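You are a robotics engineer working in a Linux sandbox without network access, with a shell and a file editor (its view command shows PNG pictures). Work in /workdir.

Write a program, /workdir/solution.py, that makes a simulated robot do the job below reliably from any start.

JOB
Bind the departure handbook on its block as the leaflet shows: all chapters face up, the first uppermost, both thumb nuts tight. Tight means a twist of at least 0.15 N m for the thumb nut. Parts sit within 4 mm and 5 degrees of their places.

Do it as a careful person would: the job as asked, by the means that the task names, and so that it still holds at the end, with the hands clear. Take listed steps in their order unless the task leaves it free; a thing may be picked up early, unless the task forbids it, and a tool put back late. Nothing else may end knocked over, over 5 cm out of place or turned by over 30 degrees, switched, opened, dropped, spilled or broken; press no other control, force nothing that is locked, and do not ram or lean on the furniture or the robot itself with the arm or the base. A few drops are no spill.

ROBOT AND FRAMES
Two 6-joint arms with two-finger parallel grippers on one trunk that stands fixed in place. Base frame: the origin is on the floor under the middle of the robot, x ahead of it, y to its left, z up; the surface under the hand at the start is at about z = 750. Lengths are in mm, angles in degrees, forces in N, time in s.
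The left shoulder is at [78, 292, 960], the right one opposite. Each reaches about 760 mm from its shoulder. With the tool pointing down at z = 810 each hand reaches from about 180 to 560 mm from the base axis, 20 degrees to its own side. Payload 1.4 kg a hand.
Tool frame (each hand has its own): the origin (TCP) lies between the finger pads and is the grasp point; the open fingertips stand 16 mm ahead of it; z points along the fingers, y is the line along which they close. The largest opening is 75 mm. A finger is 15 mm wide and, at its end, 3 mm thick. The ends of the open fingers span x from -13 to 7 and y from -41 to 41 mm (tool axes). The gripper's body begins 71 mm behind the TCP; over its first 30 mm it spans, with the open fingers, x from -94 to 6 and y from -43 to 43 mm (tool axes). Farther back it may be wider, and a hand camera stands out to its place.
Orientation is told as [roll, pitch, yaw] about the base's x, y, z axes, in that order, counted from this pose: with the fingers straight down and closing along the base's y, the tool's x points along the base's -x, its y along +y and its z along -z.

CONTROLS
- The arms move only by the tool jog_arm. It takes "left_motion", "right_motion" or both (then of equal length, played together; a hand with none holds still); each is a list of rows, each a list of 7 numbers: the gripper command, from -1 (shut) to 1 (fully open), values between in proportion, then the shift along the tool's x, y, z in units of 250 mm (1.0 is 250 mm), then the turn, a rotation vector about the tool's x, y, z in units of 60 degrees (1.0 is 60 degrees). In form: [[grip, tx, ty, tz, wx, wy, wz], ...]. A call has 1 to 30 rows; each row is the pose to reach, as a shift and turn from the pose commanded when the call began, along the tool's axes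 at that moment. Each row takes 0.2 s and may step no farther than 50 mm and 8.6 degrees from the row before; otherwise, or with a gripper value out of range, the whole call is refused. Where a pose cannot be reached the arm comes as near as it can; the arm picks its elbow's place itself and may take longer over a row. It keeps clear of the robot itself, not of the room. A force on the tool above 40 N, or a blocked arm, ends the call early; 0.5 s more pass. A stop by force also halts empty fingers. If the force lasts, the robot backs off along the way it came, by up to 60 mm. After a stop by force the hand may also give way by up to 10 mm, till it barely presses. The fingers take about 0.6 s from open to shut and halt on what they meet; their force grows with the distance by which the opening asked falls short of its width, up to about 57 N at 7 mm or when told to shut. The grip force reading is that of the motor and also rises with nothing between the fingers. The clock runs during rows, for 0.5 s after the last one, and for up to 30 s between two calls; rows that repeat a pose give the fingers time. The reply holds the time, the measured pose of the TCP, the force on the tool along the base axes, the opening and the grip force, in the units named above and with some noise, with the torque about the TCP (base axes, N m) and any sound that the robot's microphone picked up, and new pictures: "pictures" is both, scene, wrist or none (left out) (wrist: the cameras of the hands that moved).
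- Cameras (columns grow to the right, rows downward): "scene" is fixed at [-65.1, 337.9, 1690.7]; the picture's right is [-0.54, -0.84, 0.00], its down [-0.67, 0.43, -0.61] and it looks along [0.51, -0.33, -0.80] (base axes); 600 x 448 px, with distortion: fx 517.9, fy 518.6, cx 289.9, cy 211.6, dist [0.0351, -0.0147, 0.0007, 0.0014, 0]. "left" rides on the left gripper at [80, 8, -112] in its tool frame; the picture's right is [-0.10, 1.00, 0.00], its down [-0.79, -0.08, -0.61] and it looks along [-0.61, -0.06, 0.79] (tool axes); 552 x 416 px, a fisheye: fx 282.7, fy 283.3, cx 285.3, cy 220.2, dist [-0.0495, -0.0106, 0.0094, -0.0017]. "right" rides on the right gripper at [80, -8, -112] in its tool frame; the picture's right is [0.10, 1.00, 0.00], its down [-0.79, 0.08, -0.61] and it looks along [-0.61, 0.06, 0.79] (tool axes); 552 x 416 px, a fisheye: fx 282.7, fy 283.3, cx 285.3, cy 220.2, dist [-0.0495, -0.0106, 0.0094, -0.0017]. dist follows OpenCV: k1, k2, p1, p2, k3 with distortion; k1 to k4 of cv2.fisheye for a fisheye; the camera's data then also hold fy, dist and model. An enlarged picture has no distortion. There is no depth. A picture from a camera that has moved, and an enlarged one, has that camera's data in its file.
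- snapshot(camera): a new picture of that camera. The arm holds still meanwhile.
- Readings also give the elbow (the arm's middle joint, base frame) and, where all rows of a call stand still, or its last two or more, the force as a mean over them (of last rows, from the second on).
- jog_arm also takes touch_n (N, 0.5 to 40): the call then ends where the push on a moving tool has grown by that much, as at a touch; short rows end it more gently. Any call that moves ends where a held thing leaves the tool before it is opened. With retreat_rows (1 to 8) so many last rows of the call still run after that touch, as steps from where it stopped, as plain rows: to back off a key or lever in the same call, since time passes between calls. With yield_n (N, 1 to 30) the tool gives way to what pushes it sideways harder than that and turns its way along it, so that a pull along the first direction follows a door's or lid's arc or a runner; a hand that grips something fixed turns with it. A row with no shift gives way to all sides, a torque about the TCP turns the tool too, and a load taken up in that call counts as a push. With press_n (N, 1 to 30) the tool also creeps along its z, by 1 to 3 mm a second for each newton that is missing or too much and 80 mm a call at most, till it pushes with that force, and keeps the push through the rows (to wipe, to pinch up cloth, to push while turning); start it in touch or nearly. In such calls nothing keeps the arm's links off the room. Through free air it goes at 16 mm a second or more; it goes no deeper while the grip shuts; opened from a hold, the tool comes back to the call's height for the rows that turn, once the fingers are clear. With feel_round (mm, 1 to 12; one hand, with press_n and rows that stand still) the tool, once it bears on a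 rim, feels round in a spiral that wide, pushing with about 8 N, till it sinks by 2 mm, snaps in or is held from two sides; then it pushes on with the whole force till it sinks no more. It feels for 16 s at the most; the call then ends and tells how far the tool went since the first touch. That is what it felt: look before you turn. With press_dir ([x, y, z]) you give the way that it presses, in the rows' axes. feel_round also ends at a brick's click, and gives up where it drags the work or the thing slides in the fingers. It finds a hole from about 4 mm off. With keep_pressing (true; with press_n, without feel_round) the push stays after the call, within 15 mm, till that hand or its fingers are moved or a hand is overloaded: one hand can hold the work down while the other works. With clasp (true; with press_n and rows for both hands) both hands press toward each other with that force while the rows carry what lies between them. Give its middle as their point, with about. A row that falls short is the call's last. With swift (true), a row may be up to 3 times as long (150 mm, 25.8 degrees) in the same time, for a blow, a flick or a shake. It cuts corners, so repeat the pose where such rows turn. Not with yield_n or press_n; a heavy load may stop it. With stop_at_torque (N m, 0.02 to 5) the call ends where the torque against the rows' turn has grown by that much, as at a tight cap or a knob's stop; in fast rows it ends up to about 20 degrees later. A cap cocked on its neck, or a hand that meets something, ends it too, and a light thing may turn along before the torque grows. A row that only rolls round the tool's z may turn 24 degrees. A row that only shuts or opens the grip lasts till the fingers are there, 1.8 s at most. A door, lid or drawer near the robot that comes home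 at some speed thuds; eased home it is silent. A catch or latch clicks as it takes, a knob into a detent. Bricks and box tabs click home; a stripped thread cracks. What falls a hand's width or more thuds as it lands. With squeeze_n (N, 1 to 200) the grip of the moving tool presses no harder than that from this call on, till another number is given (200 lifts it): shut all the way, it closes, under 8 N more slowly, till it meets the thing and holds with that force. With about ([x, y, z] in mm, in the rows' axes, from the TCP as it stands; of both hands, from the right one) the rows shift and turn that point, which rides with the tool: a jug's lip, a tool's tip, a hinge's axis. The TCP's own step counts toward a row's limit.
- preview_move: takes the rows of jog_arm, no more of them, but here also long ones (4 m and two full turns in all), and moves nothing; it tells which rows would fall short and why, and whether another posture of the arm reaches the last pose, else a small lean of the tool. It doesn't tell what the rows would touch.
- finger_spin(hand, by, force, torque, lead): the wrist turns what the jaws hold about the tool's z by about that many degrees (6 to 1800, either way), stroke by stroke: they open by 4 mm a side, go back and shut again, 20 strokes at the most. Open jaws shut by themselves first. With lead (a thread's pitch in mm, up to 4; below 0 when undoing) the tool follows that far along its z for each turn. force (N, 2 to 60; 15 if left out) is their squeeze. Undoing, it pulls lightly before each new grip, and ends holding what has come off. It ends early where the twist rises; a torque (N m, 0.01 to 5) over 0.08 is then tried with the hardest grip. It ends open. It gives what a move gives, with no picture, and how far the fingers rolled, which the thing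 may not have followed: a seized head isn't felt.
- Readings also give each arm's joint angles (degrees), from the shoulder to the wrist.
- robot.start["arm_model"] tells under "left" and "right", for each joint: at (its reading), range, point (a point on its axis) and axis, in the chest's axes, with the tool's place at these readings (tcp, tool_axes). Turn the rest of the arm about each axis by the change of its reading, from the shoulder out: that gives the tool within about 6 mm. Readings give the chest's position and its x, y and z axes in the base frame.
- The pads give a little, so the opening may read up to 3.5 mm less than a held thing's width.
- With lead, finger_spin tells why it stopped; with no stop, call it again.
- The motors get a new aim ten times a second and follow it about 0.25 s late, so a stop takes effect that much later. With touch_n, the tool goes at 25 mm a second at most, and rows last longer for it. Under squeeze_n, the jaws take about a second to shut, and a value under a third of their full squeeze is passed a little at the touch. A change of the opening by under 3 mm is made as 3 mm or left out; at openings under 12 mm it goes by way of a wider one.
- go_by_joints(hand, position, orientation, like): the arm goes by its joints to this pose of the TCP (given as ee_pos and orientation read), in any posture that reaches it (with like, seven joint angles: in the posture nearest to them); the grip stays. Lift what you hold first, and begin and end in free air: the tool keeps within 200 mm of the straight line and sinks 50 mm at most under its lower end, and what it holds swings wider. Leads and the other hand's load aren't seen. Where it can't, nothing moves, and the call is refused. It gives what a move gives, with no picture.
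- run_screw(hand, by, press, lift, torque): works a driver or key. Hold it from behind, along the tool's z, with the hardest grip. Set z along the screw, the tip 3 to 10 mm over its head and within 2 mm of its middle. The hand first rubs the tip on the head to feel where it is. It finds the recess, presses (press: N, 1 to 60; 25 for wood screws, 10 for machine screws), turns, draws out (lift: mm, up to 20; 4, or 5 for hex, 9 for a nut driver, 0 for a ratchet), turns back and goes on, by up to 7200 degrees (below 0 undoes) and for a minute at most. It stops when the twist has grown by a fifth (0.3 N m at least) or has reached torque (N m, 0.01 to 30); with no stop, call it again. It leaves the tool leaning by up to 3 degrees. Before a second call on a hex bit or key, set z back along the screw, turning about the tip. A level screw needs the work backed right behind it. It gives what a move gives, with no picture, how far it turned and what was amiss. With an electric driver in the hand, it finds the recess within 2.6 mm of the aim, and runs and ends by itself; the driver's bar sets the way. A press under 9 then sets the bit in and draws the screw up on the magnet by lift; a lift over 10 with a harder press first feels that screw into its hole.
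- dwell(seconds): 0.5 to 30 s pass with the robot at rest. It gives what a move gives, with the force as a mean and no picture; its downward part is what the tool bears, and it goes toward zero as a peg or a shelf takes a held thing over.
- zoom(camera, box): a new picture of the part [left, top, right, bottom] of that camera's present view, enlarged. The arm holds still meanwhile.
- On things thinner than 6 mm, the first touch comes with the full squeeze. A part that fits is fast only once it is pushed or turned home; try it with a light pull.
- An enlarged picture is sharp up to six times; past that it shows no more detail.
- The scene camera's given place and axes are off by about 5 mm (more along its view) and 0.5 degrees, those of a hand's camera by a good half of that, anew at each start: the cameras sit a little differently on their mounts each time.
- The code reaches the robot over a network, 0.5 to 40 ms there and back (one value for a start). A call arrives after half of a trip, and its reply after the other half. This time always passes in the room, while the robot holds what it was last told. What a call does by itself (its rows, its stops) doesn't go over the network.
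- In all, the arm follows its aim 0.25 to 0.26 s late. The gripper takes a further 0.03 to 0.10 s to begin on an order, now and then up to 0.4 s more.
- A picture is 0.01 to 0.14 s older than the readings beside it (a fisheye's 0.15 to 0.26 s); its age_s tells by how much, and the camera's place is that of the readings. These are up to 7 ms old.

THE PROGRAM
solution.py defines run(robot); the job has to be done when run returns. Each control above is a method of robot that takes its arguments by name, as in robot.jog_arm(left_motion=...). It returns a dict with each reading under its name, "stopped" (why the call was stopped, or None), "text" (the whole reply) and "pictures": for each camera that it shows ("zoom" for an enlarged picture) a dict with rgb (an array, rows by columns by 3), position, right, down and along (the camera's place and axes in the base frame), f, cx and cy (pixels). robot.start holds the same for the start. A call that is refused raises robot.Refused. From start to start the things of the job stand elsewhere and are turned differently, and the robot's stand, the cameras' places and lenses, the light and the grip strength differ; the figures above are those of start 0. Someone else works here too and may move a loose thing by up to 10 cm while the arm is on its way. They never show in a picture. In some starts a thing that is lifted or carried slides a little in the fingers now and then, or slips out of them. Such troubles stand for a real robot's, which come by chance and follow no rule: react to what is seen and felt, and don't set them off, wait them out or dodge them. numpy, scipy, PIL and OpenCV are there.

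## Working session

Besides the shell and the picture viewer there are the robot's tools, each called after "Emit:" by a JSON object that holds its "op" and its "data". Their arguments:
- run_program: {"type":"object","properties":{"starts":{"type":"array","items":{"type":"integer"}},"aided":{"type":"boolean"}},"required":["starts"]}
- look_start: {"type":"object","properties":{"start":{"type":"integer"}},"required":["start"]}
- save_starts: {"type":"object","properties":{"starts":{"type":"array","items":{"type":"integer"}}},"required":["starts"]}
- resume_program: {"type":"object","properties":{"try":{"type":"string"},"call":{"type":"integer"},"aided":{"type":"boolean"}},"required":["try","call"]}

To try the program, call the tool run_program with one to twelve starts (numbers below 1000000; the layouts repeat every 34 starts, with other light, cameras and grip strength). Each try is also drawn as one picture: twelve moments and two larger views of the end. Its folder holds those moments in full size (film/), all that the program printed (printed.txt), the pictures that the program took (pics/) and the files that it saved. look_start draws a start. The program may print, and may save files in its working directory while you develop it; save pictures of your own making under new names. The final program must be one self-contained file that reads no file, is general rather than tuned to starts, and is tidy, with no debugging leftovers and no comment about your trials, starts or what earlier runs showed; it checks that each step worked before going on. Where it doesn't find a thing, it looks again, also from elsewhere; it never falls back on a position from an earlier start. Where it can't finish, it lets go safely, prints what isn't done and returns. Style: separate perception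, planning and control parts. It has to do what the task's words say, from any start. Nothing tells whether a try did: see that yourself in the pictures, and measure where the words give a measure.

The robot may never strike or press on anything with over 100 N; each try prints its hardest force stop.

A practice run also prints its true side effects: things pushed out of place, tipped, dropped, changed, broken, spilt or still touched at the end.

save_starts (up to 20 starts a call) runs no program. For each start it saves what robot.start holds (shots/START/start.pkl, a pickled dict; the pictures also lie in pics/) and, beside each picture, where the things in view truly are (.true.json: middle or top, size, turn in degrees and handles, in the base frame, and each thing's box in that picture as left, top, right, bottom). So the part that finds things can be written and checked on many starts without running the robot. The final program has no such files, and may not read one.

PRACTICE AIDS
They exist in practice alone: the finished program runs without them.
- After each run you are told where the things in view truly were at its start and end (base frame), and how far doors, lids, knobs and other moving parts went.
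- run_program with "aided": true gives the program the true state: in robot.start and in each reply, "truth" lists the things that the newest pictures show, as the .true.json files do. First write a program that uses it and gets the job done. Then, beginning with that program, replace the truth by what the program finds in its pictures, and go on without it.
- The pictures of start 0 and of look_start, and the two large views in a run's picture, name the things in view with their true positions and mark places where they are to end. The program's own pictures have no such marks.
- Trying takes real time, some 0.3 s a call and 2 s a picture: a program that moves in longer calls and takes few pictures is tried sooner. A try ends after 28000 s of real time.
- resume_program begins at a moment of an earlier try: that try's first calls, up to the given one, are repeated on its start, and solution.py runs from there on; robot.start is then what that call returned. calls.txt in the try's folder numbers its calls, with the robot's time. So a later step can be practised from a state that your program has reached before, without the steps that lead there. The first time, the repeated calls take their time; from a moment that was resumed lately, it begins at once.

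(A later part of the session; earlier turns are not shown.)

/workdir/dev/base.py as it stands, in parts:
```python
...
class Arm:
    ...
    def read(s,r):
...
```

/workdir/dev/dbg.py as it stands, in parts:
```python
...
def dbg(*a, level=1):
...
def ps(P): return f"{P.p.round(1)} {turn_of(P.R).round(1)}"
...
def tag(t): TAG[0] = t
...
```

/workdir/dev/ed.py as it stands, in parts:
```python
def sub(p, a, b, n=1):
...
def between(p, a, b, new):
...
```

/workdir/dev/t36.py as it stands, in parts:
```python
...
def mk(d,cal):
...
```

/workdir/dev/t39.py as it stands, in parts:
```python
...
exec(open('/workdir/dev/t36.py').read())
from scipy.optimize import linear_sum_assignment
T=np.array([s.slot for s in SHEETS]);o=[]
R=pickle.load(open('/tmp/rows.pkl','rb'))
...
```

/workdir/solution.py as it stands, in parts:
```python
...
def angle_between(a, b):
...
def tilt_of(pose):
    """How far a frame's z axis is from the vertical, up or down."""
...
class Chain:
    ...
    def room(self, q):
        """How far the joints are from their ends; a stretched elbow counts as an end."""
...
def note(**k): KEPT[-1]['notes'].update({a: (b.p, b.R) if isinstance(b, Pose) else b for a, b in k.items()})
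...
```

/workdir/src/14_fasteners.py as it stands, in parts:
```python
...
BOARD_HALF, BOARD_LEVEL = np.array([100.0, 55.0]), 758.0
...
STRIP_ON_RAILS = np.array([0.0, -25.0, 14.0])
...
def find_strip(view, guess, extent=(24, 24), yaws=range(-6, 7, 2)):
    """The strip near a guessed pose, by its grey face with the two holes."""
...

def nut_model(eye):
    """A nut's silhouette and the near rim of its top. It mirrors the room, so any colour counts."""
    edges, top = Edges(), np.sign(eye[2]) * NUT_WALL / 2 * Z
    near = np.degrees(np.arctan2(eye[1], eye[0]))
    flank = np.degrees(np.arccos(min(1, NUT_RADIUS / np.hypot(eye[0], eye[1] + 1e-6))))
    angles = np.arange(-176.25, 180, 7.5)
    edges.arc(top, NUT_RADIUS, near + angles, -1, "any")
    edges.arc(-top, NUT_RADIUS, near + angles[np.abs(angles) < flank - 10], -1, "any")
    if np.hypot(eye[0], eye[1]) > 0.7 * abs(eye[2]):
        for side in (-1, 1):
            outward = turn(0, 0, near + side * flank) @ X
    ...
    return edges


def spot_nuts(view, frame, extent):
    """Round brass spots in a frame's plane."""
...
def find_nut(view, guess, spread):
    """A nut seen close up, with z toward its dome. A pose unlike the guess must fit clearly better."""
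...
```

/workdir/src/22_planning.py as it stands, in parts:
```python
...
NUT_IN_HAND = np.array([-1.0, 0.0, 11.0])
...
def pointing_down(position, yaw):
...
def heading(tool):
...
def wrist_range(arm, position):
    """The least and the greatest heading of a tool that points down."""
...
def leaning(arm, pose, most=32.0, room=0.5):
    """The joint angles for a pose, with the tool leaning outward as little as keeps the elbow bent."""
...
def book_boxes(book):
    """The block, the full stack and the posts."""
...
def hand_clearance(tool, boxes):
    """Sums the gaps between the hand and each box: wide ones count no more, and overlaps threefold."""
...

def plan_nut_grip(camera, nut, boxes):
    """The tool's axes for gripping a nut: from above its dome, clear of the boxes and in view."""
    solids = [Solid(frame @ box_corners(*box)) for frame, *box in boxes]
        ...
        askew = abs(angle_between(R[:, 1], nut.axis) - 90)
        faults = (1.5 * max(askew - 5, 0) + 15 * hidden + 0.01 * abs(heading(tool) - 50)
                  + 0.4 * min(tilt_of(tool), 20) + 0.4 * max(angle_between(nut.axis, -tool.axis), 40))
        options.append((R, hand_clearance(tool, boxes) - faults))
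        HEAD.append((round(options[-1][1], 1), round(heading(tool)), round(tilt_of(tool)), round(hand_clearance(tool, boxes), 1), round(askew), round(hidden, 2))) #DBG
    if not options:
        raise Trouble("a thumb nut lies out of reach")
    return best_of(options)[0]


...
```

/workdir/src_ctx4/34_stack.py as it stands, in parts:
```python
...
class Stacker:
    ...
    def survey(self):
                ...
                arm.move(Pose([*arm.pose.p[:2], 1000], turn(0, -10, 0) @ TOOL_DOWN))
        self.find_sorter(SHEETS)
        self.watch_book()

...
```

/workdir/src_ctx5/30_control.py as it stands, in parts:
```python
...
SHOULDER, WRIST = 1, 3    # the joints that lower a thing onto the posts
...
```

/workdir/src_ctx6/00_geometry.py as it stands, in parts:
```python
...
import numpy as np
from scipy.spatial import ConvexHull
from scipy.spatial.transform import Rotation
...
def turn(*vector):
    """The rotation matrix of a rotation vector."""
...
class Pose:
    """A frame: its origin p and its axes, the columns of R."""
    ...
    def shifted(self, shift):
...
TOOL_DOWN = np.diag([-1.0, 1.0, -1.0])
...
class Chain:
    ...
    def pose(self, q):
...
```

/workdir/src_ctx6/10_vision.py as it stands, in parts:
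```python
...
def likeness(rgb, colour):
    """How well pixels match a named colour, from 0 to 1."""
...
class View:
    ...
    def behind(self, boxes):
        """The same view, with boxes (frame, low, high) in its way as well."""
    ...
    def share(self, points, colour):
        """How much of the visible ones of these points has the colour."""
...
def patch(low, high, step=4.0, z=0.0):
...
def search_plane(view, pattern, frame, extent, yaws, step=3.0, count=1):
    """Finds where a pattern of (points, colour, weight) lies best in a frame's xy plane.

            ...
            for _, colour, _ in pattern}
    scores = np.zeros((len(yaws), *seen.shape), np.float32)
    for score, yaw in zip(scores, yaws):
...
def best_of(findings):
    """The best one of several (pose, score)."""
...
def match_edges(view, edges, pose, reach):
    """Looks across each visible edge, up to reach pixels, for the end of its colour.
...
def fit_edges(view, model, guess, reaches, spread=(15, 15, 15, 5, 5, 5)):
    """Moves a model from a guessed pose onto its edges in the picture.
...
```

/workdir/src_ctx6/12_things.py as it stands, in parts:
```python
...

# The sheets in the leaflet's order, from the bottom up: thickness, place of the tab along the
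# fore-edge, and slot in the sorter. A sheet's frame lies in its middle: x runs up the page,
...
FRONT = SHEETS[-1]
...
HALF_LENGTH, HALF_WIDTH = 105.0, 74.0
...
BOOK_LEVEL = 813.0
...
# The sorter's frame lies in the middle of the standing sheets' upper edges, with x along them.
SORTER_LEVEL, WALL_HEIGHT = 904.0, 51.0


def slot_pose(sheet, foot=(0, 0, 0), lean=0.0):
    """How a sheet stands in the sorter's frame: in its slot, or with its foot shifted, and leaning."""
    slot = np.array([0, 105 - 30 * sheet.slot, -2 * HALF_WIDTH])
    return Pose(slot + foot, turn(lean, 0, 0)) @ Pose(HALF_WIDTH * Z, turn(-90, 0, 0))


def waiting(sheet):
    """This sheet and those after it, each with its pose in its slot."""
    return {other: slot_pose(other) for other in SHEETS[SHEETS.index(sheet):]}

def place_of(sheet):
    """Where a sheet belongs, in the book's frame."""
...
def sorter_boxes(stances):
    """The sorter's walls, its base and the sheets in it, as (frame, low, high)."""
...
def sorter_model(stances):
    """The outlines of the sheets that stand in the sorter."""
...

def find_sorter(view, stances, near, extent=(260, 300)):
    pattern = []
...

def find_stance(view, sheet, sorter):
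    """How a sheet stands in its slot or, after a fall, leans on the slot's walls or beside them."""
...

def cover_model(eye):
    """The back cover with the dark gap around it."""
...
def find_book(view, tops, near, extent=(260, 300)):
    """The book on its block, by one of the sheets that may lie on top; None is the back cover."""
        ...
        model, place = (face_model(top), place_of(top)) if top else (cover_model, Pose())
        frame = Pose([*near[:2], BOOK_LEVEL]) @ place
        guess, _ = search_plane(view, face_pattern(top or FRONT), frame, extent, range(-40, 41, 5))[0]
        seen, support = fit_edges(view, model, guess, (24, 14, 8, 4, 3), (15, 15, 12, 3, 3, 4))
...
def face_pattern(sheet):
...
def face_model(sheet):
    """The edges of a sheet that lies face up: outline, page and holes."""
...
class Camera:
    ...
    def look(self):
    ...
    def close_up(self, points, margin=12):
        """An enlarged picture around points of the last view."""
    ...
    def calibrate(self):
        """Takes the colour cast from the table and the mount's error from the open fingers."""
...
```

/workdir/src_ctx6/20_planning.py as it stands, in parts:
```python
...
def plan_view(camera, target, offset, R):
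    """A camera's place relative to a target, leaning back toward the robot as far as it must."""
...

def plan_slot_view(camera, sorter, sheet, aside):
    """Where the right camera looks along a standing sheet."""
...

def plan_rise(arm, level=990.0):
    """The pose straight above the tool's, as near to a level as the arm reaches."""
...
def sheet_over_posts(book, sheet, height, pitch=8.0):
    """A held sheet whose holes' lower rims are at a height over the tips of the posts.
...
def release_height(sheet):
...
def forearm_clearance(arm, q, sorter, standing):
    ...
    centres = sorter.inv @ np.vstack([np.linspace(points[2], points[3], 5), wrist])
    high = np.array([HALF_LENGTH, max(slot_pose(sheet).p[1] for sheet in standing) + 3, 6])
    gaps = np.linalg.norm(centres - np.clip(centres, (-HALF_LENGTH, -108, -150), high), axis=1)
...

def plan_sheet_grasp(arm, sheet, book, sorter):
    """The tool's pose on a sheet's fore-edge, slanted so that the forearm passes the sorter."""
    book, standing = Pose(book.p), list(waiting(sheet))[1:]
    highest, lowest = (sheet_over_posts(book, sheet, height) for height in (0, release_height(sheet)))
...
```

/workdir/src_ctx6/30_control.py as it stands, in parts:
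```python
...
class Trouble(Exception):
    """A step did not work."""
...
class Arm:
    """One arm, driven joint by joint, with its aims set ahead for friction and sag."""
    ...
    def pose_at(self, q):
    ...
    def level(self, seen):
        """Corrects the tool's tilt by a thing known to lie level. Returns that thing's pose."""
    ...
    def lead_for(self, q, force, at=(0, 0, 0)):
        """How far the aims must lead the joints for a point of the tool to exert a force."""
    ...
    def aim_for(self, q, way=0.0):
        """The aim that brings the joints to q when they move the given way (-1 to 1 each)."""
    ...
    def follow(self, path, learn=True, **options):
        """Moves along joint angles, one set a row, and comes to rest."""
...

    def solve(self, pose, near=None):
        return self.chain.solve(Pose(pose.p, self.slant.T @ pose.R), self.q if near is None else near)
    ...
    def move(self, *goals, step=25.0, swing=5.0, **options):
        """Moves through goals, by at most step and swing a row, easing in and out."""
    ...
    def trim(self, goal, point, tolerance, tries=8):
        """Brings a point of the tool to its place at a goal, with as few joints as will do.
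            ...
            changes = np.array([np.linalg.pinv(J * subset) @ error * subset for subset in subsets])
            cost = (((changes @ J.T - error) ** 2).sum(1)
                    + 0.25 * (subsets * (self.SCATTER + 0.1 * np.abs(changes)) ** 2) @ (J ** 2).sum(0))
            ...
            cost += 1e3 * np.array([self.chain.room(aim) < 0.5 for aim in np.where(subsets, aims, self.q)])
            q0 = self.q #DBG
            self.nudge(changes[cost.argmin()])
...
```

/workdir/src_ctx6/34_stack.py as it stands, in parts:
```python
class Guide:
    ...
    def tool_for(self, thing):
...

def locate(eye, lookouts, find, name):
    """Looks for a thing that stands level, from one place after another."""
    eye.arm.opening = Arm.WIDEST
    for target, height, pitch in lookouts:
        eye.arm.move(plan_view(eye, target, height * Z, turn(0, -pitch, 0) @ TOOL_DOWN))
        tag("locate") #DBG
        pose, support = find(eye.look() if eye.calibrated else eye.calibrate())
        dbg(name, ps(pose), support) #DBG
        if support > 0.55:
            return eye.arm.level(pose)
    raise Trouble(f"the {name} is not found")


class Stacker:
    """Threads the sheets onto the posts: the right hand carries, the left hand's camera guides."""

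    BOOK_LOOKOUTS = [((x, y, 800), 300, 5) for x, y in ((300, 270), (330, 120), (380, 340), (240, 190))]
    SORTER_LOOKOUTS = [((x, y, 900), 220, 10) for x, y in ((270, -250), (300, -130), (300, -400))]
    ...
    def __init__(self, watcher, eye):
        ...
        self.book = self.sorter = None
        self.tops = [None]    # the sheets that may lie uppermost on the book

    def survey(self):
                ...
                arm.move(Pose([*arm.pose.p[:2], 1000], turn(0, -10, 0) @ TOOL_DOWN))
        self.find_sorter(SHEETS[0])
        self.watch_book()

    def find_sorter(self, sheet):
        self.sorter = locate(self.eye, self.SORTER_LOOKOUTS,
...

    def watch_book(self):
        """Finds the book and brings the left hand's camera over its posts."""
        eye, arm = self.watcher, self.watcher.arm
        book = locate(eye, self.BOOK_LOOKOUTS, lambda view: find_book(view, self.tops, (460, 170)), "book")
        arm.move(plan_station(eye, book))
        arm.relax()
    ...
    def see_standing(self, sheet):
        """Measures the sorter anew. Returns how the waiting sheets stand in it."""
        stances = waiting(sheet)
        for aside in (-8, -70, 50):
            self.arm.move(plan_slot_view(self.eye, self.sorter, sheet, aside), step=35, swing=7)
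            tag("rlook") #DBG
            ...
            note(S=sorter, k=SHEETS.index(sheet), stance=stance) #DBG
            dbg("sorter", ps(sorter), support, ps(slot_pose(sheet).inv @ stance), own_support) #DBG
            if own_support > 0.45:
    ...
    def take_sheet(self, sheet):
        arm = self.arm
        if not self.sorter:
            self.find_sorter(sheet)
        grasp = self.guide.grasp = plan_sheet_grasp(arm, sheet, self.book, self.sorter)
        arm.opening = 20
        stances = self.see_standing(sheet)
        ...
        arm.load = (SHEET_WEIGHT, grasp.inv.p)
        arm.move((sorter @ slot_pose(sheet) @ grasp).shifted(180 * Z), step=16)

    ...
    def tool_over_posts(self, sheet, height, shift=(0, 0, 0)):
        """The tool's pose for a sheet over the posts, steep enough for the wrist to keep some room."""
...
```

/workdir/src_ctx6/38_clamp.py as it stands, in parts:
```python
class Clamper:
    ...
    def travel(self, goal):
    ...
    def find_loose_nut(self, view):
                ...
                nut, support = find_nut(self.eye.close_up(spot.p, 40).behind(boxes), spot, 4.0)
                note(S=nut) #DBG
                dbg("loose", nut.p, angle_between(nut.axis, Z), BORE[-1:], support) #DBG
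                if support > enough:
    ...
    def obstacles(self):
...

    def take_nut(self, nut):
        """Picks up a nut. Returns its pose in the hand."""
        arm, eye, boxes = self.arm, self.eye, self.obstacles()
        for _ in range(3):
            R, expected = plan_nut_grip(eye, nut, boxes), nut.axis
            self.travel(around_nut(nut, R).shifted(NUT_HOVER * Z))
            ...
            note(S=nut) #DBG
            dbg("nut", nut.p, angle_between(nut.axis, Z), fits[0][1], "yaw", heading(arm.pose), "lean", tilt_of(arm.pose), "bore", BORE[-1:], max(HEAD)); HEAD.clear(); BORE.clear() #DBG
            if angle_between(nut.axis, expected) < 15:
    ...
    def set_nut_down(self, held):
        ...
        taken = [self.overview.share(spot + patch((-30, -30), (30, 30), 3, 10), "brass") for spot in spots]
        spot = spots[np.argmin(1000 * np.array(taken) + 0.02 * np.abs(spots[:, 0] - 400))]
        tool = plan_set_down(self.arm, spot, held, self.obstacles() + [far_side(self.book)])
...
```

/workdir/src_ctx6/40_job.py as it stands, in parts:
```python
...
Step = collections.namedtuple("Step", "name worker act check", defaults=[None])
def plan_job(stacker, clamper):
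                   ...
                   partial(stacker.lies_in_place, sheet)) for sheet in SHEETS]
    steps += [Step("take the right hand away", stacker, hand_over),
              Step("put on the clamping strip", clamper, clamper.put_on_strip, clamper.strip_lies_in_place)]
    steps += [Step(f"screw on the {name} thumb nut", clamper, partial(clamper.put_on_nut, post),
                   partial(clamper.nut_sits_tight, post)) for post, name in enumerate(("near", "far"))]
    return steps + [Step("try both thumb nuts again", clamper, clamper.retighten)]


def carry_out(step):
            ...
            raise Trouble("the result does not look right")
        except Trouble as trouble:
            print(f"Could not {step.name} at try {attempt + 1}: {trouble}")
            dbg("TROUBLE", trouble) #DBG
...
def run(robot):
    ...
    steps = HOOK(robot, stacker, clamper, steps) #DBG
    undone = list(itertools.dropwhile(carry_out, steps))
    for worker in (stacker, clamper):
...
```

```bash
cd /workdir && python3 - <<'E'
exec(open('dev/ed.py').read())
import re
p='src/00_geometry.py'
sub(p,'from scipy.spatial import ConvexHull','from scipy.optimize import linear_sum_assignment\nfrom scipy.spatial import ConvexHull')
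p='src/12_things.py'
between(p,"# The sheets in the leaflet's order",'FRONT = ','''# The sheets in the leaflet's order, from the bottom up, with the place of the tab along the
# fore-edge. A sheet's frame lies in its middle: x runs up the page, y to the spine and z out of
# its face.
Sheet = collections.namedtuple("Sheet", "name colour thickness tab")
SHEETS = [
    Sheet("daily life chapter", "pink", 4.0, -87),
    Sheet("enrolment chapter", "purple", 4.0, -58),
    Sheet("insurance chapter", "teal", 4.0, -29),
    Sheet("bank chapter", "green", 4.0, 0),
    Sheet("housing chapter", "yellow", 4.0, 29),
    Sheet("flight chapter", "orange", 4.0, 58),
    Sheet("visa chapter", "red", 4.0, 87),
    Sheet("front cover", "navy", 3.0, None),
]
''')
between(p,'SORTER_LEVEL, WALL_HEIGHT =','def place_of','''SORTER_LEVEL, WALL_HEIGHT = 904.0, 51.0
SLOTS = np.arange(-105, 106, 30)


def tipped(stance, shift, lean):
    """The pose of a sheet that stood upright in the sorter, with its foot shifted, and leaning."""
    foot = stance.p - HALF_WIDTH * Z
    return Pose(foot + shift, turn(lean, 0, 0)) @ stance.shifted(-foot)


''')
between(p,'def find_sorter(','def cover_model','''def edge_pattern(sheet, y=0.0):
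    """The upper edge of a standing sheet."""
    edge = patch((-100, y), (100, y))
    beside = np.vstack([edge + 9 * Y, edge - 9 * Y, edge[:8] - 38 * X, edge[-8:] + 38 * X])
    return [(edge, sheet.colour, 1.0), (beside, sheet.colour, -0.7)]


def read_slots(view, sheets, row):
    """Tells by their colours how sheets stand in the slots of a row that is roughly known.

    Returns their poses in the sorter's frame, and how much is seen of the one that is least seen.
    """
    ys = np.arange(-180, 181)
    shares = [[view.share(row @ patch((-100, y), (100, y)), sheet.colour) for y in ys]
              for sheet in sheets]
    shares, options = cv2.dilate(np.array(shares), np.ones((1, 15))), []
    for middle in sorted(range(-74, 75, 2), key=abs):
        table = shares[:, middle + SLOTS - ys[0]]
        pairs = linear_sum_assignment(table, maximize=True)
        options.append(((SLOTS[pairs[1]], table[pairs].min()), table[pairs].sum()))
    slots, least = best_of(options)[0]
    stances = [Pose([0, y, -HALF_WIDTH], turn(-90, 0, 0)) for y in slots]
    return dict(zip(sheets, stances)), least


def find_sorter(view, sheets, near, extent=(260, 300)):
    """The sorter's pose, how well it is borne out, and how these sheets stand in it."""
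    search = partial(search_plane, view, frame=Pose([*near, SORTER_LEVEL]), extent=extent,
                     yaws=range(-36, 37, 3))
    edges = [search(edge_pattern(sheet))[0][0] for sheet in sheets]
    *middle, yaw = np.median([(*edge.p, edge.yaw) for edge in edges], axis=0)
    stances, least = read_slots(view, sheets, Pose(middle, turn(0, 0, yaw)))
    pattern = [part for sheet in sheets for part in edge_pattern(sheet, stances[sheet].p[1])]
    model, spread = sorter_model(stances), (20, 15, 12, 3, 3, 4)
    sorter, support = best_of(fit_edges(view, model, guess, (24, 16, 10, 6, 3), spread)
                              for guess, _ in search(pattern, count=3))
    return sorter, support * (least > 0.25), stances


def find_stance(view, sheet, sorter, stances):
    """How a sheet stands in its slot or, after a fall, leans on the slot's walls or beside them."""
    def fit(guess, spread):
        model = partial(outline_model, sheet)
        return fit_edges(view, model, sorter @ guess, (24, 16, 10, 6, 3), spread)

    others = {other: pose for other, pose in stances.items() if other is not sheet}
    view = view.behind((sorter @ frame, *box) for frame, *box in sorter_boxes(others))
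    upright = stances[sheet]
    seen, support = fit(upright, (2, 1, 2, 1.5, 1, 0.3))
    if support < 0.7:
        guesses = [tipped(upright, WALL_HEIGHT * Z, lean) for lean in range(-54, 55, 12)]
        guesses += [tipped(upright, y * Y, lean) for y in (-15, 15) for lean in (-8, 8)]
        fallen = best_of(fit(guess, (10, 4, 6, 6, 4, 2)) for guess in guesses)
        if fallen[1] > max(0.55, support + 0.15):
            seen, support = fallen
    return sorter.inv @ seen, support


''')
p='src/20_planning.py'
between(p,'def plan_slot_view','def plan_rise','''def plan_slot_view(camera, sorter, stance, aside):
    """Where the right camera looks along a standing sheet."""
    return plan_view(camera, sorter @ (stance.p * Y), sorter.R @ (-185, aside, 150),
                     sorter.R @ turn(0, -24, 0) @ TOOL_DOWN)


''')
sub(p,'max(slot_pose(sheet).p[1] for sheet in standing) + 3','max(stance.p[1] for stance in standing) + 3')
sub(p,'def plan_sheet_grasp(arm, sheet, book, sorter):','def plan_sheet_grasp(arm, sheet, book, sorter, stances):')
sub(p,'book, standing = Pose(book.p), list(waiting(sheet))[1:]','book, standing = Pose(book.p), [stances[other] for other in stances if other is not sheet]')
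p='src/34_stack.py'
between(p,'def locate(','class Stacker','''def locate(eye, lookouts, find, name):
    """Looks for a thing that stands level, from one place after another.

    find(view) gives its pose, how well that is borne out, and whatever else is to be returned.
    """
    eye.arm.opening = Arm.WIDEST
    for target, height, pitch in lookouts:
        eye.arm.move(plan_view(eye, target, height * Z, turn(0, -pitch, 0) @ TOOL_DOWN))
        tag("locate") #DBG
        pose, support, *more = find(eye.look() if eye.calibrated else eye.calibrate())
        dbg(name, ps(pose), support) #DBG
        if support > 0.55:
            return eye.arm.level(pose), *more
    raise Trouble(f"the {name} is not found")


''')
sub(p,'''        self.tops = [None] ''','''        self.stances = {}     # how the waiting sheets stand in the sorter
        self.tops = [None] ''')
between(p,'    def find_sorter(self, sheet):','    def watch_book','''    def find_sorter(self, sheets):
        find = partial(find_sorter, sheets=sheets, near=(460, -250))
        self.sorter, self.stances = locate(self.eye, self.SORTER_LOOKOUTS, find, "sorter")
        dbg("slots", [int(pose.p[1]) for pose in self.stances.values()]) #DBG

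''')
sub(p,'self.find_sorter(SHEETS[0])','self.find_sorter(SHEETS)')
sub(p,'''        book = locate(eye, self.BOOK_LOOKOUTS, lambda view: find_book(view, self.tops, (460, 170)), "book")
''','''        find = partial(find_book, tops=self.tops, near=(460, 170))
        book = locate(eye, self.BOOK_LOOKOUTS, find, "book")[0]
''')
sub(p,'        stances = waiting(sheet)\n','        stances = self.stances\n')
sub(p,'plan_slot_view(self.eye, self.sorter, sheet, aside)','plan_slot_view(self.eye, self.sorter, stances[sheet], aside)')
sub(p,'find_stance(view, sheet, sorter)','find_stance(view, sheet, sorter, stances)')
sub(p,'ps(slot_pose(sheet).inv @ stance)','ps(stances[sheet].inv @ stance)')
sub(p,'''        arm = self.arm
        if not self.sorter:
            self.find_sorter(sheet)
        grasp = self.guide.grasp = plan_sheet_grasp(arm, sheet, self.book, self.sorter)
''','''        arm, waiting = self.arm, SHEETS[SHEETS.index(sheet):]
        if not self.sorter:
            self.find_sorter(waiting)
        self.stances = {other: self.stances[other] for other in waiting}
        grasp = plan_sheet_grasp(arm, sheet, self.book, self.sorter, self.stances)
        self.guide.grasp = grasp
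''')
sub(p,'(sorter @ slot_pose(sheet) @ grasp)','(sorter @ self.stances[sheet] @ grasp)')
E
grep -n "slot_pose\|waiting(\|\.slot" src/*.py
cat > dev/t40.py <<'E'
__name__='x'
exec(open('/workdir/dev/t36.py').read())
o=[]
for name,d,n,cal in D:
    view=mk(d,cal);S=Pose(n[:3],turn(*n[3:6]));t=time.time()
    s,sup,st=find_sorter(view,SHEETS,(460,-250))
    o.append(f"{name[9:]}:{int([int(p.p[1]) for p in st.values()]==[105-30*k for k in (5,1,7,3,0,6,2,4)])} {sup:.2f} {np.linalg.norm(s.p-S.p):.0f}")
print(' | '.join(o),time.time()-t)
E
python3 dev/t40.py
```

```text
33:1 0.79 2 | 35:1 0.79 2 | 45:1 0.76 4 | 5:1 0.82 5 | 54:1 0.81 6 | 61:1 0.80 4 | 65:1 0.80 8 | 36:1 0.80 4 | 37:1 0.77 5 | 38:1 0.68 10 | 41:1 0.81 5 | 43:1 0.73 3 | 48:1 0.78 5 | 49:1 0.82 2 | 52:1 0.82 5 | 55:1 0.72 3 | 66:1 0.75 5 | 69:1 0.72 5 | 95:1 0.72 3 | 10:1 0.75 5 | 49:1 0.82 2 | 55:1 0.71 3 | 6:1 0.75 2 | 66:1 0.75 5 | 8:1 0.80 3 | 100:1 0.82 2 | 39:1 0.78 3 | 51:1 0.79 5 | 53:1 0.76 4 | 58:1 0.80 6 | 60:1 0.78 8 | 64:1 0.76 3 | 79:1 0.81 5 | 83:1 0.85 5 | 88:1 0.77 5 | 89:1 0.62 2 | 99:1 0.80 3 3.3184714317321777
```

```bash
cd /workdir && for f in src/*.py; do awk -v f=$f 'length>100 && !/#DBG$/ {print f":"NR": "$0}' $f; done | sed 's/^src\///' | cut -c1-150; which pyflakes flake8 pycodestyle black ruff pylint
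```

```text
10_vision.py:138:     maps = {colour: cv2.GaussianBlur(np.float32((2 * likeness(rgb, colour) - 1) * seen), (0, 0), 0.6)
10_vision.py:176:         self.rows = np.vstack([self.rows, np.stack([pose @ points, along @ pose.R.T, inward @ pose.R.T], 1)])
10_vision.py:255:         points, found, normals, strength = match_edges(view, model(pose.inv @ view.pose.p), pose, reach)
12_things.py:159:         guess, _ = search_plane(view, face_pattern(top or FRONT), frame, extent, range(-40, 41, 5))[0]
12_things.py:228:     """The book's pose as the two tips seen close up bear it out; their span may give the distance."""
12_things.py:247:         for a, b, inward in zip(corners, corners[1:], [side * Y, side * Y, -Z, -side * Y, -side * Y]):
14_fasteners.py:41:     guess, _ = search_plane(view, pattern, Pose([*near[:2], BOARD_LEVEL]), extent, range(-85, 91, 5), 4)[0]
14_fasteners.py:70:     return best_of(find_strip(view, board @ Pose(STRIP_ON_RAILS * (1, side, 1)), (24, 24), range(-15, 16, 3))
14_fasteners.py:112:     """A nut seen close up, with z toward its dome. A pose unlike the guess must fit clearly better."""
14_fasteners.py:117:     for shift, R in itertools.product((0 * Z, -5 * Z, 10 * ray, -10 * ray), [guess.R, np.eye(3)] + tilts):
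20_planning.py:65:     """Draws the fingers straight back from a threaded sheet; the wrist swings up past the sorter."""
20_planning.py:86:     highest, lowest = (sheet_over_posts(book, sheet, height) for height in (0, release_height(sheet)))
22_planning.py:24:     """The joint angles for a pose, with the tool leaning outward as little as keeps the elbow bent."""
22_planning.py:41:     """Up, across and down to a pose of the tool, as joint angles; a near one is reached directly."""
22_planning.py:84:     """Sums the gaps between the hand and each box: wide ones count no more, and overlaps threefold."""
22_planning.py:99:     for yaw, pitch in itertools.product(np.linspace(*wrist_range(arm, point), count)[1:-1], pitches):
22_planning.py:106:     """The tool's pose that grips a nut: high where it leans on something, deep where it is on edge."""
22_planning.py:121:                   + 0.4 * min(tilt_of(tool), 20) + 0.4 * max(angle_between(nut.axis, -tool.axis), 40))
22_planning.py:135:         tool = Pose(spot + (depth + 1.5 + 0.03 * tilt_of(Pose(R=R))) * Z, R) @ Pose(-held.p * (1, 0, 1))
22_planning.py:149:             stroke.append(leaning(arm, pointing_down(position, yaw) @ Pose(-NUT_IN_HAND * X), most, 3))
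30_control.py:133:                 why = self.reply["stopped"] or "out of reach" * ("out of reach" in self.reply["text"])
30_control.py:160:         self.follow([(2 * path[0] + path[1]) / 3, *path[1:-1], (path[-2] + 3 * path[-1]) / 4, path[-1]],
30_control.py:164:         return self.chain.solve(Pose(pose.p, self.slant.T @ pose.R), self.q if near is None else near)
30_control.py:241:                     + 0.25 * (subsets * (self.SCATTER + 0.1 * np.abs(changes)) ** 2) @ (J ** 2).sum(0))
30_control.py:243:             cost += 1e3 * np.array([self.chain.room(aim) < 0.5 for aim in np.where(subsets, aims, self.q)])
34_stack.py:44:     BOOK_LOOKOUTS = [((x, y, 800), 300, 5) for x, y in ((300, 270), (330, 120), (380, 340), (240, 190))]
34_stack.py:46:     AIMS = np.array([[0.2, -0.4, 0], [0.2, -1.1, 0], [0.9, -0.3, 0], [-0.5, -0.3, 0], [0.2, 0.4, 0]])
34_stack.py:96:             self.arm.move(plan_slot_view(self.eye, self.sorter, stances[sheet], aside), step=35, swing=7)
34_stack.py:153:         """The tool's pose for a sheet over the posts, steep enough for the wrist to keep some room."""
34_stack.py:155:             tool = self.guide.tool_for(sheet_over_posts(self.book, sheet, height, pitch).shifted(shift))
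34_stack.py:162:         self.arm.move(*(self.tool_over_posts(sheet, height, y * Y) for height, y in stages), step=15, swing=4)
34_stack.py:169:         """Aligns the holes over the tips and dips the sheet by the wrist, till it sinks onto them."""
34_stack.py:175:         arm.move(self.tool_over_posts(sheet, 18), self.tool_over_posts(sheet, 6, aim + 7.5 * slope), step=6, swing=2)
34_stack.py:188:                 arm.follow(np.linspace(arm.q, arm.q - (holes.p[2] + 13) * wrist, 8)[1:], learn=False)
34_stack.py:217:             seen, support = fit_edges(view, face_model(sheet), place, (8, 5, 3, 3), (4, 4, 1.5, 0.5, 0.5, 2))
34_stack.py:235:             self.arm.move(self.tool_over_posts(FRONT, 30, -20 * Y), self.tool_over_posts(FRONT, -8, -20 * Y), step=8)
38_clamp.py:53:             self.travel(self.arm.pose_at(plan_view(self.eye, self.book @ (x, y, -55), 300 * Z, TOOL_DOWN)))
38_clamp.py:99:                     arm.trim(goal, held.p, (0.4, 0.4, 1.6, 1.2, 1.2, 0.5 if len(holes) > 1 else 4), 2)
38_clamp.py:106:             dip = -(off[:, 2].mean() + 9) / rate[2] + arm.lead_for(arm.q, -press * Z, held.p)[SHOULDER]
38_clamp.py:216:             fits = [find_nut(eye.close_up(spot.p, 70).behind(book_boxes(self.book)), Pose(spot.p, nut.R), 3.0)
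38_clamp.py:245:         spots = self.board @ patch((-70, 24), (70, 24), 10) if self.board else self.cover @ [1.5 * Z]
38_clamp.py:246:         taken = [self.overview.share(spot + patch((-30, -30), (30, 30), 3, 10), "brass") for spot in spots]
38_clamp.py:267:         return pointing_down(tip + height * Z, wrist_range(self.arm, tip)[1] - 4) @ Pose(-NUT_IN_HAND)
38_clamp.py:274:         nut, support = best_of(fit_edges(view, nut_model, seat @ Pose(z * Z), (24, 14, 8, 5), (0.7, 0.7, 4, 2, 2, 1))
40_job.py:18:               Step("put on the clamping strip", clamper, clamper.put_on_strip, clamper.strip_lies_in_place)]
40_job.py:20:                    partial(clamper.nut_sits_tight, post)) for post, name in enumerate(("near", "far"))]
40_job.py:54:     print("Not done: " + "; ".join(step.name for step in undone) if undone else "The handbook is bound.")which: no pyflakes in (/usr/local/sbin:/usr/local/bin:/usr/sbin:/usr/bin:/sbin:/bin)
which: no flake8 in (/usr/local/sbin:/usr/local/bin:/usr/sbin:/usr/bin:/sbin:/bin)
which: no pycodestyle in (/usr/local/sbin:/usr/local/bin:/usr/sbin:/usr/bin:/sbin:/bin)
which: no black in (/usr/local/sbin:/usr/local/bin:/usr/sbin:/usr/bin:/sbin:/bin)
which: no ruff in (/usr/local/sbin:/usr/local/bin:/usr/sbin:/usr/bin:/sbin:/bin)
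which: no pylint in (/usr/local/sbin:/usr/local/bin:/usr/sbin:/usr/bin:/sbin:/bin)
```

```bash
cd /workdir && python3 - <<'E'
exec(open('dev/ed.py').read())
def line(p,start,new):
    s=open(p).read(); assert s.count(start)==1,(p,start,s.count(start)); i=s.index(start); a=s.rfind('\n',0,i)+1; b=s.index('\n',i) if '\n' in s[i:] else len(s)
    ind=s[a:b][:len(s[a:b])-len(s[a:b].lstrip())]
    open(p,'w').write(s[:a]+'\n'.join(ind+l for l in new.split('\n'))+s[b:])
p='src/10_vision.py'
between(p,'    maps = {colour: cv2.G','    scores = np.zeros','''    maps = {colour: np.float32((2 * likeness(rgb, colour) - 1) * seen) for _, colour, _ in pattern}
    maps = {colour: cv2.GaussianBlur(sharp, (0, 0), 0.6) for colour, sharp in maps.items()}
''')
line(p,'self.rows = np.vstack([self.rows, np.stack([pose @','moved = np.stack([pose @ points, along @ pose.R.T, inward @ pose.R.T], 1)\nself.rows = np.vstack([self.rows, moved])')
line(p,'points, found, normals, strength = match_edges(view, model','edges = model(pose.inv @ view.pose.p)\npoints, found, normals, strength = match_edges(view, edges, pose, reach)')
p='src/12_things.py'
sub(p,'''        frame = Pose([*near[:2], BOOK_LEVEL]) @ place
        guess, _ = search_plane(view, face_pattern(top or FRONT), frame,''','''        pattern, frame = face_pattern(top or FRONT), Pose([*near[:2], BOOK_LEVEL]) @ place
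        guess, _ = search_plane(view, pattern, frame,''')
line(p,'"""The book\'s pose as the two tips','"""The book\'s pose by the two tips, seen close up; their span may give the distance."""')
line(p,'for a, b, inward in zip(corners','inwards = [side * Y, side * Y, -Z, -side * Y, -side * Y]\nfor a, b, inward in zip(corners, corners[1:], inwards):')
p='src/14_fasteners.py'
line(p,'guess, _ = search_plane(view, pattern, Pose([*near[:2], BOARD','frame = Pose([*near[:2], BOARD_LEVEL])\nguess, _ = search_plane(view, pattern, frame, extent, range(-85, 91, 5), 4)[0]')
between(p,'    return best_of(find_strip(view, board @','def nut_model','''    places = [board @ Pose(STRIP_ON_RAILS * (1, side, 1)) for side in (1, -1)]
    return best_of(find_strip(view, place, (24, 24), range(-15, 16, 3)) for place in places)


''')
line(p,'"""A nut seen close up, with z','"""A nut seen close up, with z toward its dome. A pose unlike the guess has to fit better."""')
line(p,'for shift, R in itertools.product((0 * Z','shifts = (0 * Z, -5 * Z, 10 * ray, -10 * ray)\nfor shift, R in itertools.product(shifts, [guess.R, np.eye(3)] + tilts):')
p='src/20_planning.py'
line(p,'"""Draws the fingers straight back','"""Draws the fingers back from a threaded sheet; the wrist swings up past the sorter."""')
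line(p,'highest, lowest = (sheet_over_posts','highest, lowest = (sheet_over_posts(book, sheet, z) for z in (0, release_height(sheet)))')
p='src/22_planning.py'
line(p,'"""The joint angles for a pose, with the tool leaning','"""The joint angles for a pose; the tool leans outward as little as keeps the elbow bent."""')
line(p,'"""Up, across and down','"""Joint angles up, across and down to a pose of the tool; a near one is reached directly."""')
line(p,'"""Sums the gaps','"""Sums the gaps between the hand and each box, up to 10 mm; an overlap counts threefold."""')
line(p,'for yaw, pitch in itertools.product(np.linspace','yaws = np.linspace(*wrist_range(arm, point), count)[1:-1]\nfor yaw, pitch in itertools.product(yaws, pitches):')
line(p,'"""The tool\'s pose that grips a nut','"""The tool\'s pose that grips a nut: high if it leans on something, deep if it is on edge."""')
between(p,'        faults = (1.5 * max(askew','        options.append((R,','''        off_dome = angle_between(nut.axis, -tool.axis)
        faults = 1.5 * max(askew - 5, 0) + 15 * hidden + 0.4 * max(off_dome, 40) + awkwardness(tool)
''')
sub(p,'def plan_nut_grip','''def awkwardness(tool):
    return 0.4 * min(tilt_of(tool), 20) + 0.01 * abs(heading(tool) - 50)


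def plan_nut_grip''')
between(p,'        tool = Pose(spot + (depth','    if not options:\n        raise Trouble("there is no spot','''        gap = 1.5 + 0.03 * tilt_of(Pose(R=R))
        tool = Pose(spot + (depth + gap) * Z, R) @ Pose(-held.p * (1, 0, 1))
        options.append((tool, hand_clearance(tool, boxes) - max(tilt, 40) - awkwardness(tool)))
''')
sub(p,'''        try:
            stroke.append(leaning(arm, pointing_down(position, yaw) @ Pose(-NUT_IN_HAND * X), most, 3))''','''        tool = pointing_down(position, yaw) @ Pose(-NUT_IN_HAND * X)
        try:
            stroke.append(leaning(arm, tool, most, room=3))''')
p='src/30_control.py'
line(p,'why = self.reply["stopped"] or','fell_short = "out of reach" in self.reply["text"]\nwhy = self.reply["stopped"] or (fell_short and "out of reach")')
between(p,'        self.follow([(2 * path[0]','    def solve','''        first, last = (2 * path[0] + path[1]) / 3, (path[-2] + 3 * path[-1]) / 4
        self.follow([first, *path[1:-1], last, path[-1]], swift=True, **options)

''')
line(p,'return self.chain.solve(Pose(pose.p, self.slant.T','reading = Pose(pose.p, self.slant.T @ pose.R)\nreturn self.chain.solve(reading, self.q if near is None else near)')
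between(p,'            cost = (((changes @ J.T','            q0 = self.q #DBG','''            scatter = (subsets * (self.SCATTER + 0.1 * np.abs(changes)) ** 2) @ (J ** 2).sum(0)
            aims = np.where(subsets, self.aim_for(self.q, np.sign(changes)) + changes, self.q)
            barred = np.array([self.chain.room(aim) < 0.5 for aim in aims])
            cost = ((changes @ J.T - error) ** 2).sum(1) + 0.25 * scatter + 1e3 * barred
''')
p='src/34_stack.py'
line(p,'BOOK_LOOKOUTS = [','BOOK_LOOKOUTS = [((x, y, 800), 300, 5)\n                 for x, y in ((300, 270), (330, 120), (380, 340), (240, 190))]')
line(p,'AIMS = np.array([[0.2','AIMS = np.c_[[(0.2, -0.4), (0.2, -1.1), (0.9, -0.3), (-0.5, -0.3), (0.2, 0.4)], np.zeros(5)]')
line(p,'self.arm.move(plan_slot_view','lookout = plan_slot_view(self.eye, self.sorter, stances[sheet], aside)\nself.arm.move(lookout, step=35, swing=7)')
line(p,'"""The tool\'s pose for a sheet over the posts','"""The tool\'s pose for a sheet over the posts, steep enough to leave the wrist room."""')
line(p,'tool = self.guide.tool_for(sheet_over_posts','pose = sheet_over_posts(self.book, sheet, height, pitch)\ntool = self.guide.tool_for(pose.shifted(shift))')
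line(p,'self.arm.move(*(self.tool_over_posts(sheet, height, y * Y)','way = [self.tool_over_posts(sheet, height, y * Y) for height, y in stages]\nself.arm.move(*way, step=15, swing=4)')
line(p,'"""Aligns the holes over the tips','"""Aligns the holes over the tips and dips the sheet by the wrist till it sinks on."""')
line(p,'arm.move(self.tool_over_posts(sheet, 18)','arm.move(self.tool_over_posts(sheet, 18), self.tool_over_posts(sheet, 6, aim + 7.5 * slope),\n         step=6, swing=2)')
line(p,'arm.follow(np.linspace(arm.q, arm.q - (holes','dipped = arm.q - (holes.p[2] + 13) * wrist\narm.follow(np.linspace(arm.q, dipped, 8)[1:], learn=False)')
line(p,'seen, support = fit_edges(view, face_model(sheet), place','seen, support = fit_edges(view, face_model(sheet), place, (8, 5, 3, 3),\n                          (4, 4, 1.5, 0.5, 0.5, 2))')
line(p,'self.arm.move(self.tool_over_posts(FRONT, 30','self.arm.move(*(self.tool_over_posts(FRONT, z, -20 * Y) for z in (30, -8)), step=8)')
p='src/38_clamp.py'
line(p,'self.travel(self.arm.pose_at(plan_view','lookout = plan_view(self.eye, self.book @ (x, y, -55), 300 * Z, TOOL_DOWN)\nself.travel(self.arm.pose_at(lookout))')
line(p,'arm.trim(goal, held.p, (0.4','arm.trim(goal, held.p, tolerance, 2)')
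sub(p,'''        arm = self.arm
        for aim in self.AIMS @''','''        arm, tolerance = self.arm, (0.4, 0.4, 1.6, 1.2, 1.2, 0.5 if len(holes) > 1 else 4)
        for aim in self.AIMS @''')
line(p,'dip = -(off[:, 2].mean()','push = arm.lead_for(arm.q, -press * Z, held.p)[SHOULDER]\ndip = push - (off[:, 2].mean() + 9) / rate[2]')
between(p,'            fits = [find_nut(','            note(S=nut) #DBG\n            dbg("nut"','''            nut = self.see_nut_again(nut)
''')
sub(p,'angle_between(nut.axis, Z), fits[0][1], "yaw"','angle_between(nut.axis, Z), self.sup, "yaw"')
sub(p,'arm, eye, boxes = self.arm, self.eye, self.obstacles()','arm = self.arm')
sub(p,'plan_nut_grip(eye, nut, boxes)','plan_nut_grip(self.eye, nut, self.obstacles())')
sub(p,'    def take_nut(self','''    def see_nut_again(self, nut):
        """Measures a loose nut from right above it."""
        for spot in spot_nuts(self.eye.look(), Pose(nut.p), (20, 20))[:1]:
            view = self.eye.close_up(spot.p, 70).behind(book_boxes(self.book))
            seen, support = find_nut(view, Pose(spot.p, nut.R), 3.0)
            self.sup = support #DBG
            if support > 0.55:
                return seen
        raise Trouble("the thumb nut is not where it was seen")

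    def take_nut(self''')
between(p,'        spots = self.board @ patch','        spot = spots[np.argmin','''        free_side, around = patch((-70, 24), (70, 24), 10), patch((-30, -30), (30, 30), 3, 10)
        spots = self.board @ free_side if self.board else self.cover @ [1.5 * Z]
        taken = [self.overview.share(spot + around, "brass") for spot in spots]
''')
line(p,'return pointing_down(tip + height * Z','yaw = wrist_range(self.arm, tip)[1] - 4\nreturn pointing_down(tip + height * Z, yaw) @ Pose(-NUT_IN_HAND)')
between(p,'        nut, support = best_of(fit_edges(view, nut_model, seat','        note(S=nut) #DBG\n        dbg("seated"','''        nut, support = best_of(fit_edges(view, nut_model, seat @ Pose(z * Z), (24, 14, 8, 5),
                                         (0.7, 0.7, 4, 2, 2, 1)) for z in (0, 5, 10))
''')
p='src/40_job.py'
between(p,'    steps += [Step("take the right','    return steps +','''    steps += [Step("take the right hand away", stacker, hand_over),
              Step("put on the clamping strip", clamper, clamper.put_on_strip,
                   clamper.strip_lies_in_place)]
    steps += [Step(f"screw on the {name} thumb nut", clamper, partial(clamper.put_on_nut, post),
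                   partial(clamper.nut_sits_tight, post))
              for post, name in enumerate(("near", "far"))]
''')
line(p,'print("Not done: "','print("Not done: " + "; ".join(undone) if undone else "The handbook is bound.")')
sub(p,'undone = list(itertools.dropwhile(carry_out, steps))','undone = [step.name for step in itertools.dropwhile(carry_out, steps)]')
sub(p,'''        except Trouble as trouble:
            print(f"Could not {step.name}''','''        except (Trouble, step.worker.arm.robot.Refused) as trouble:
            print(f"Could not {step.name}''')
E
./build.sh final; awk 'length>100 {print NR": "$0}' solution.py; ./build.sh
```

```text
1974 solution.py
2079 solution.py
```

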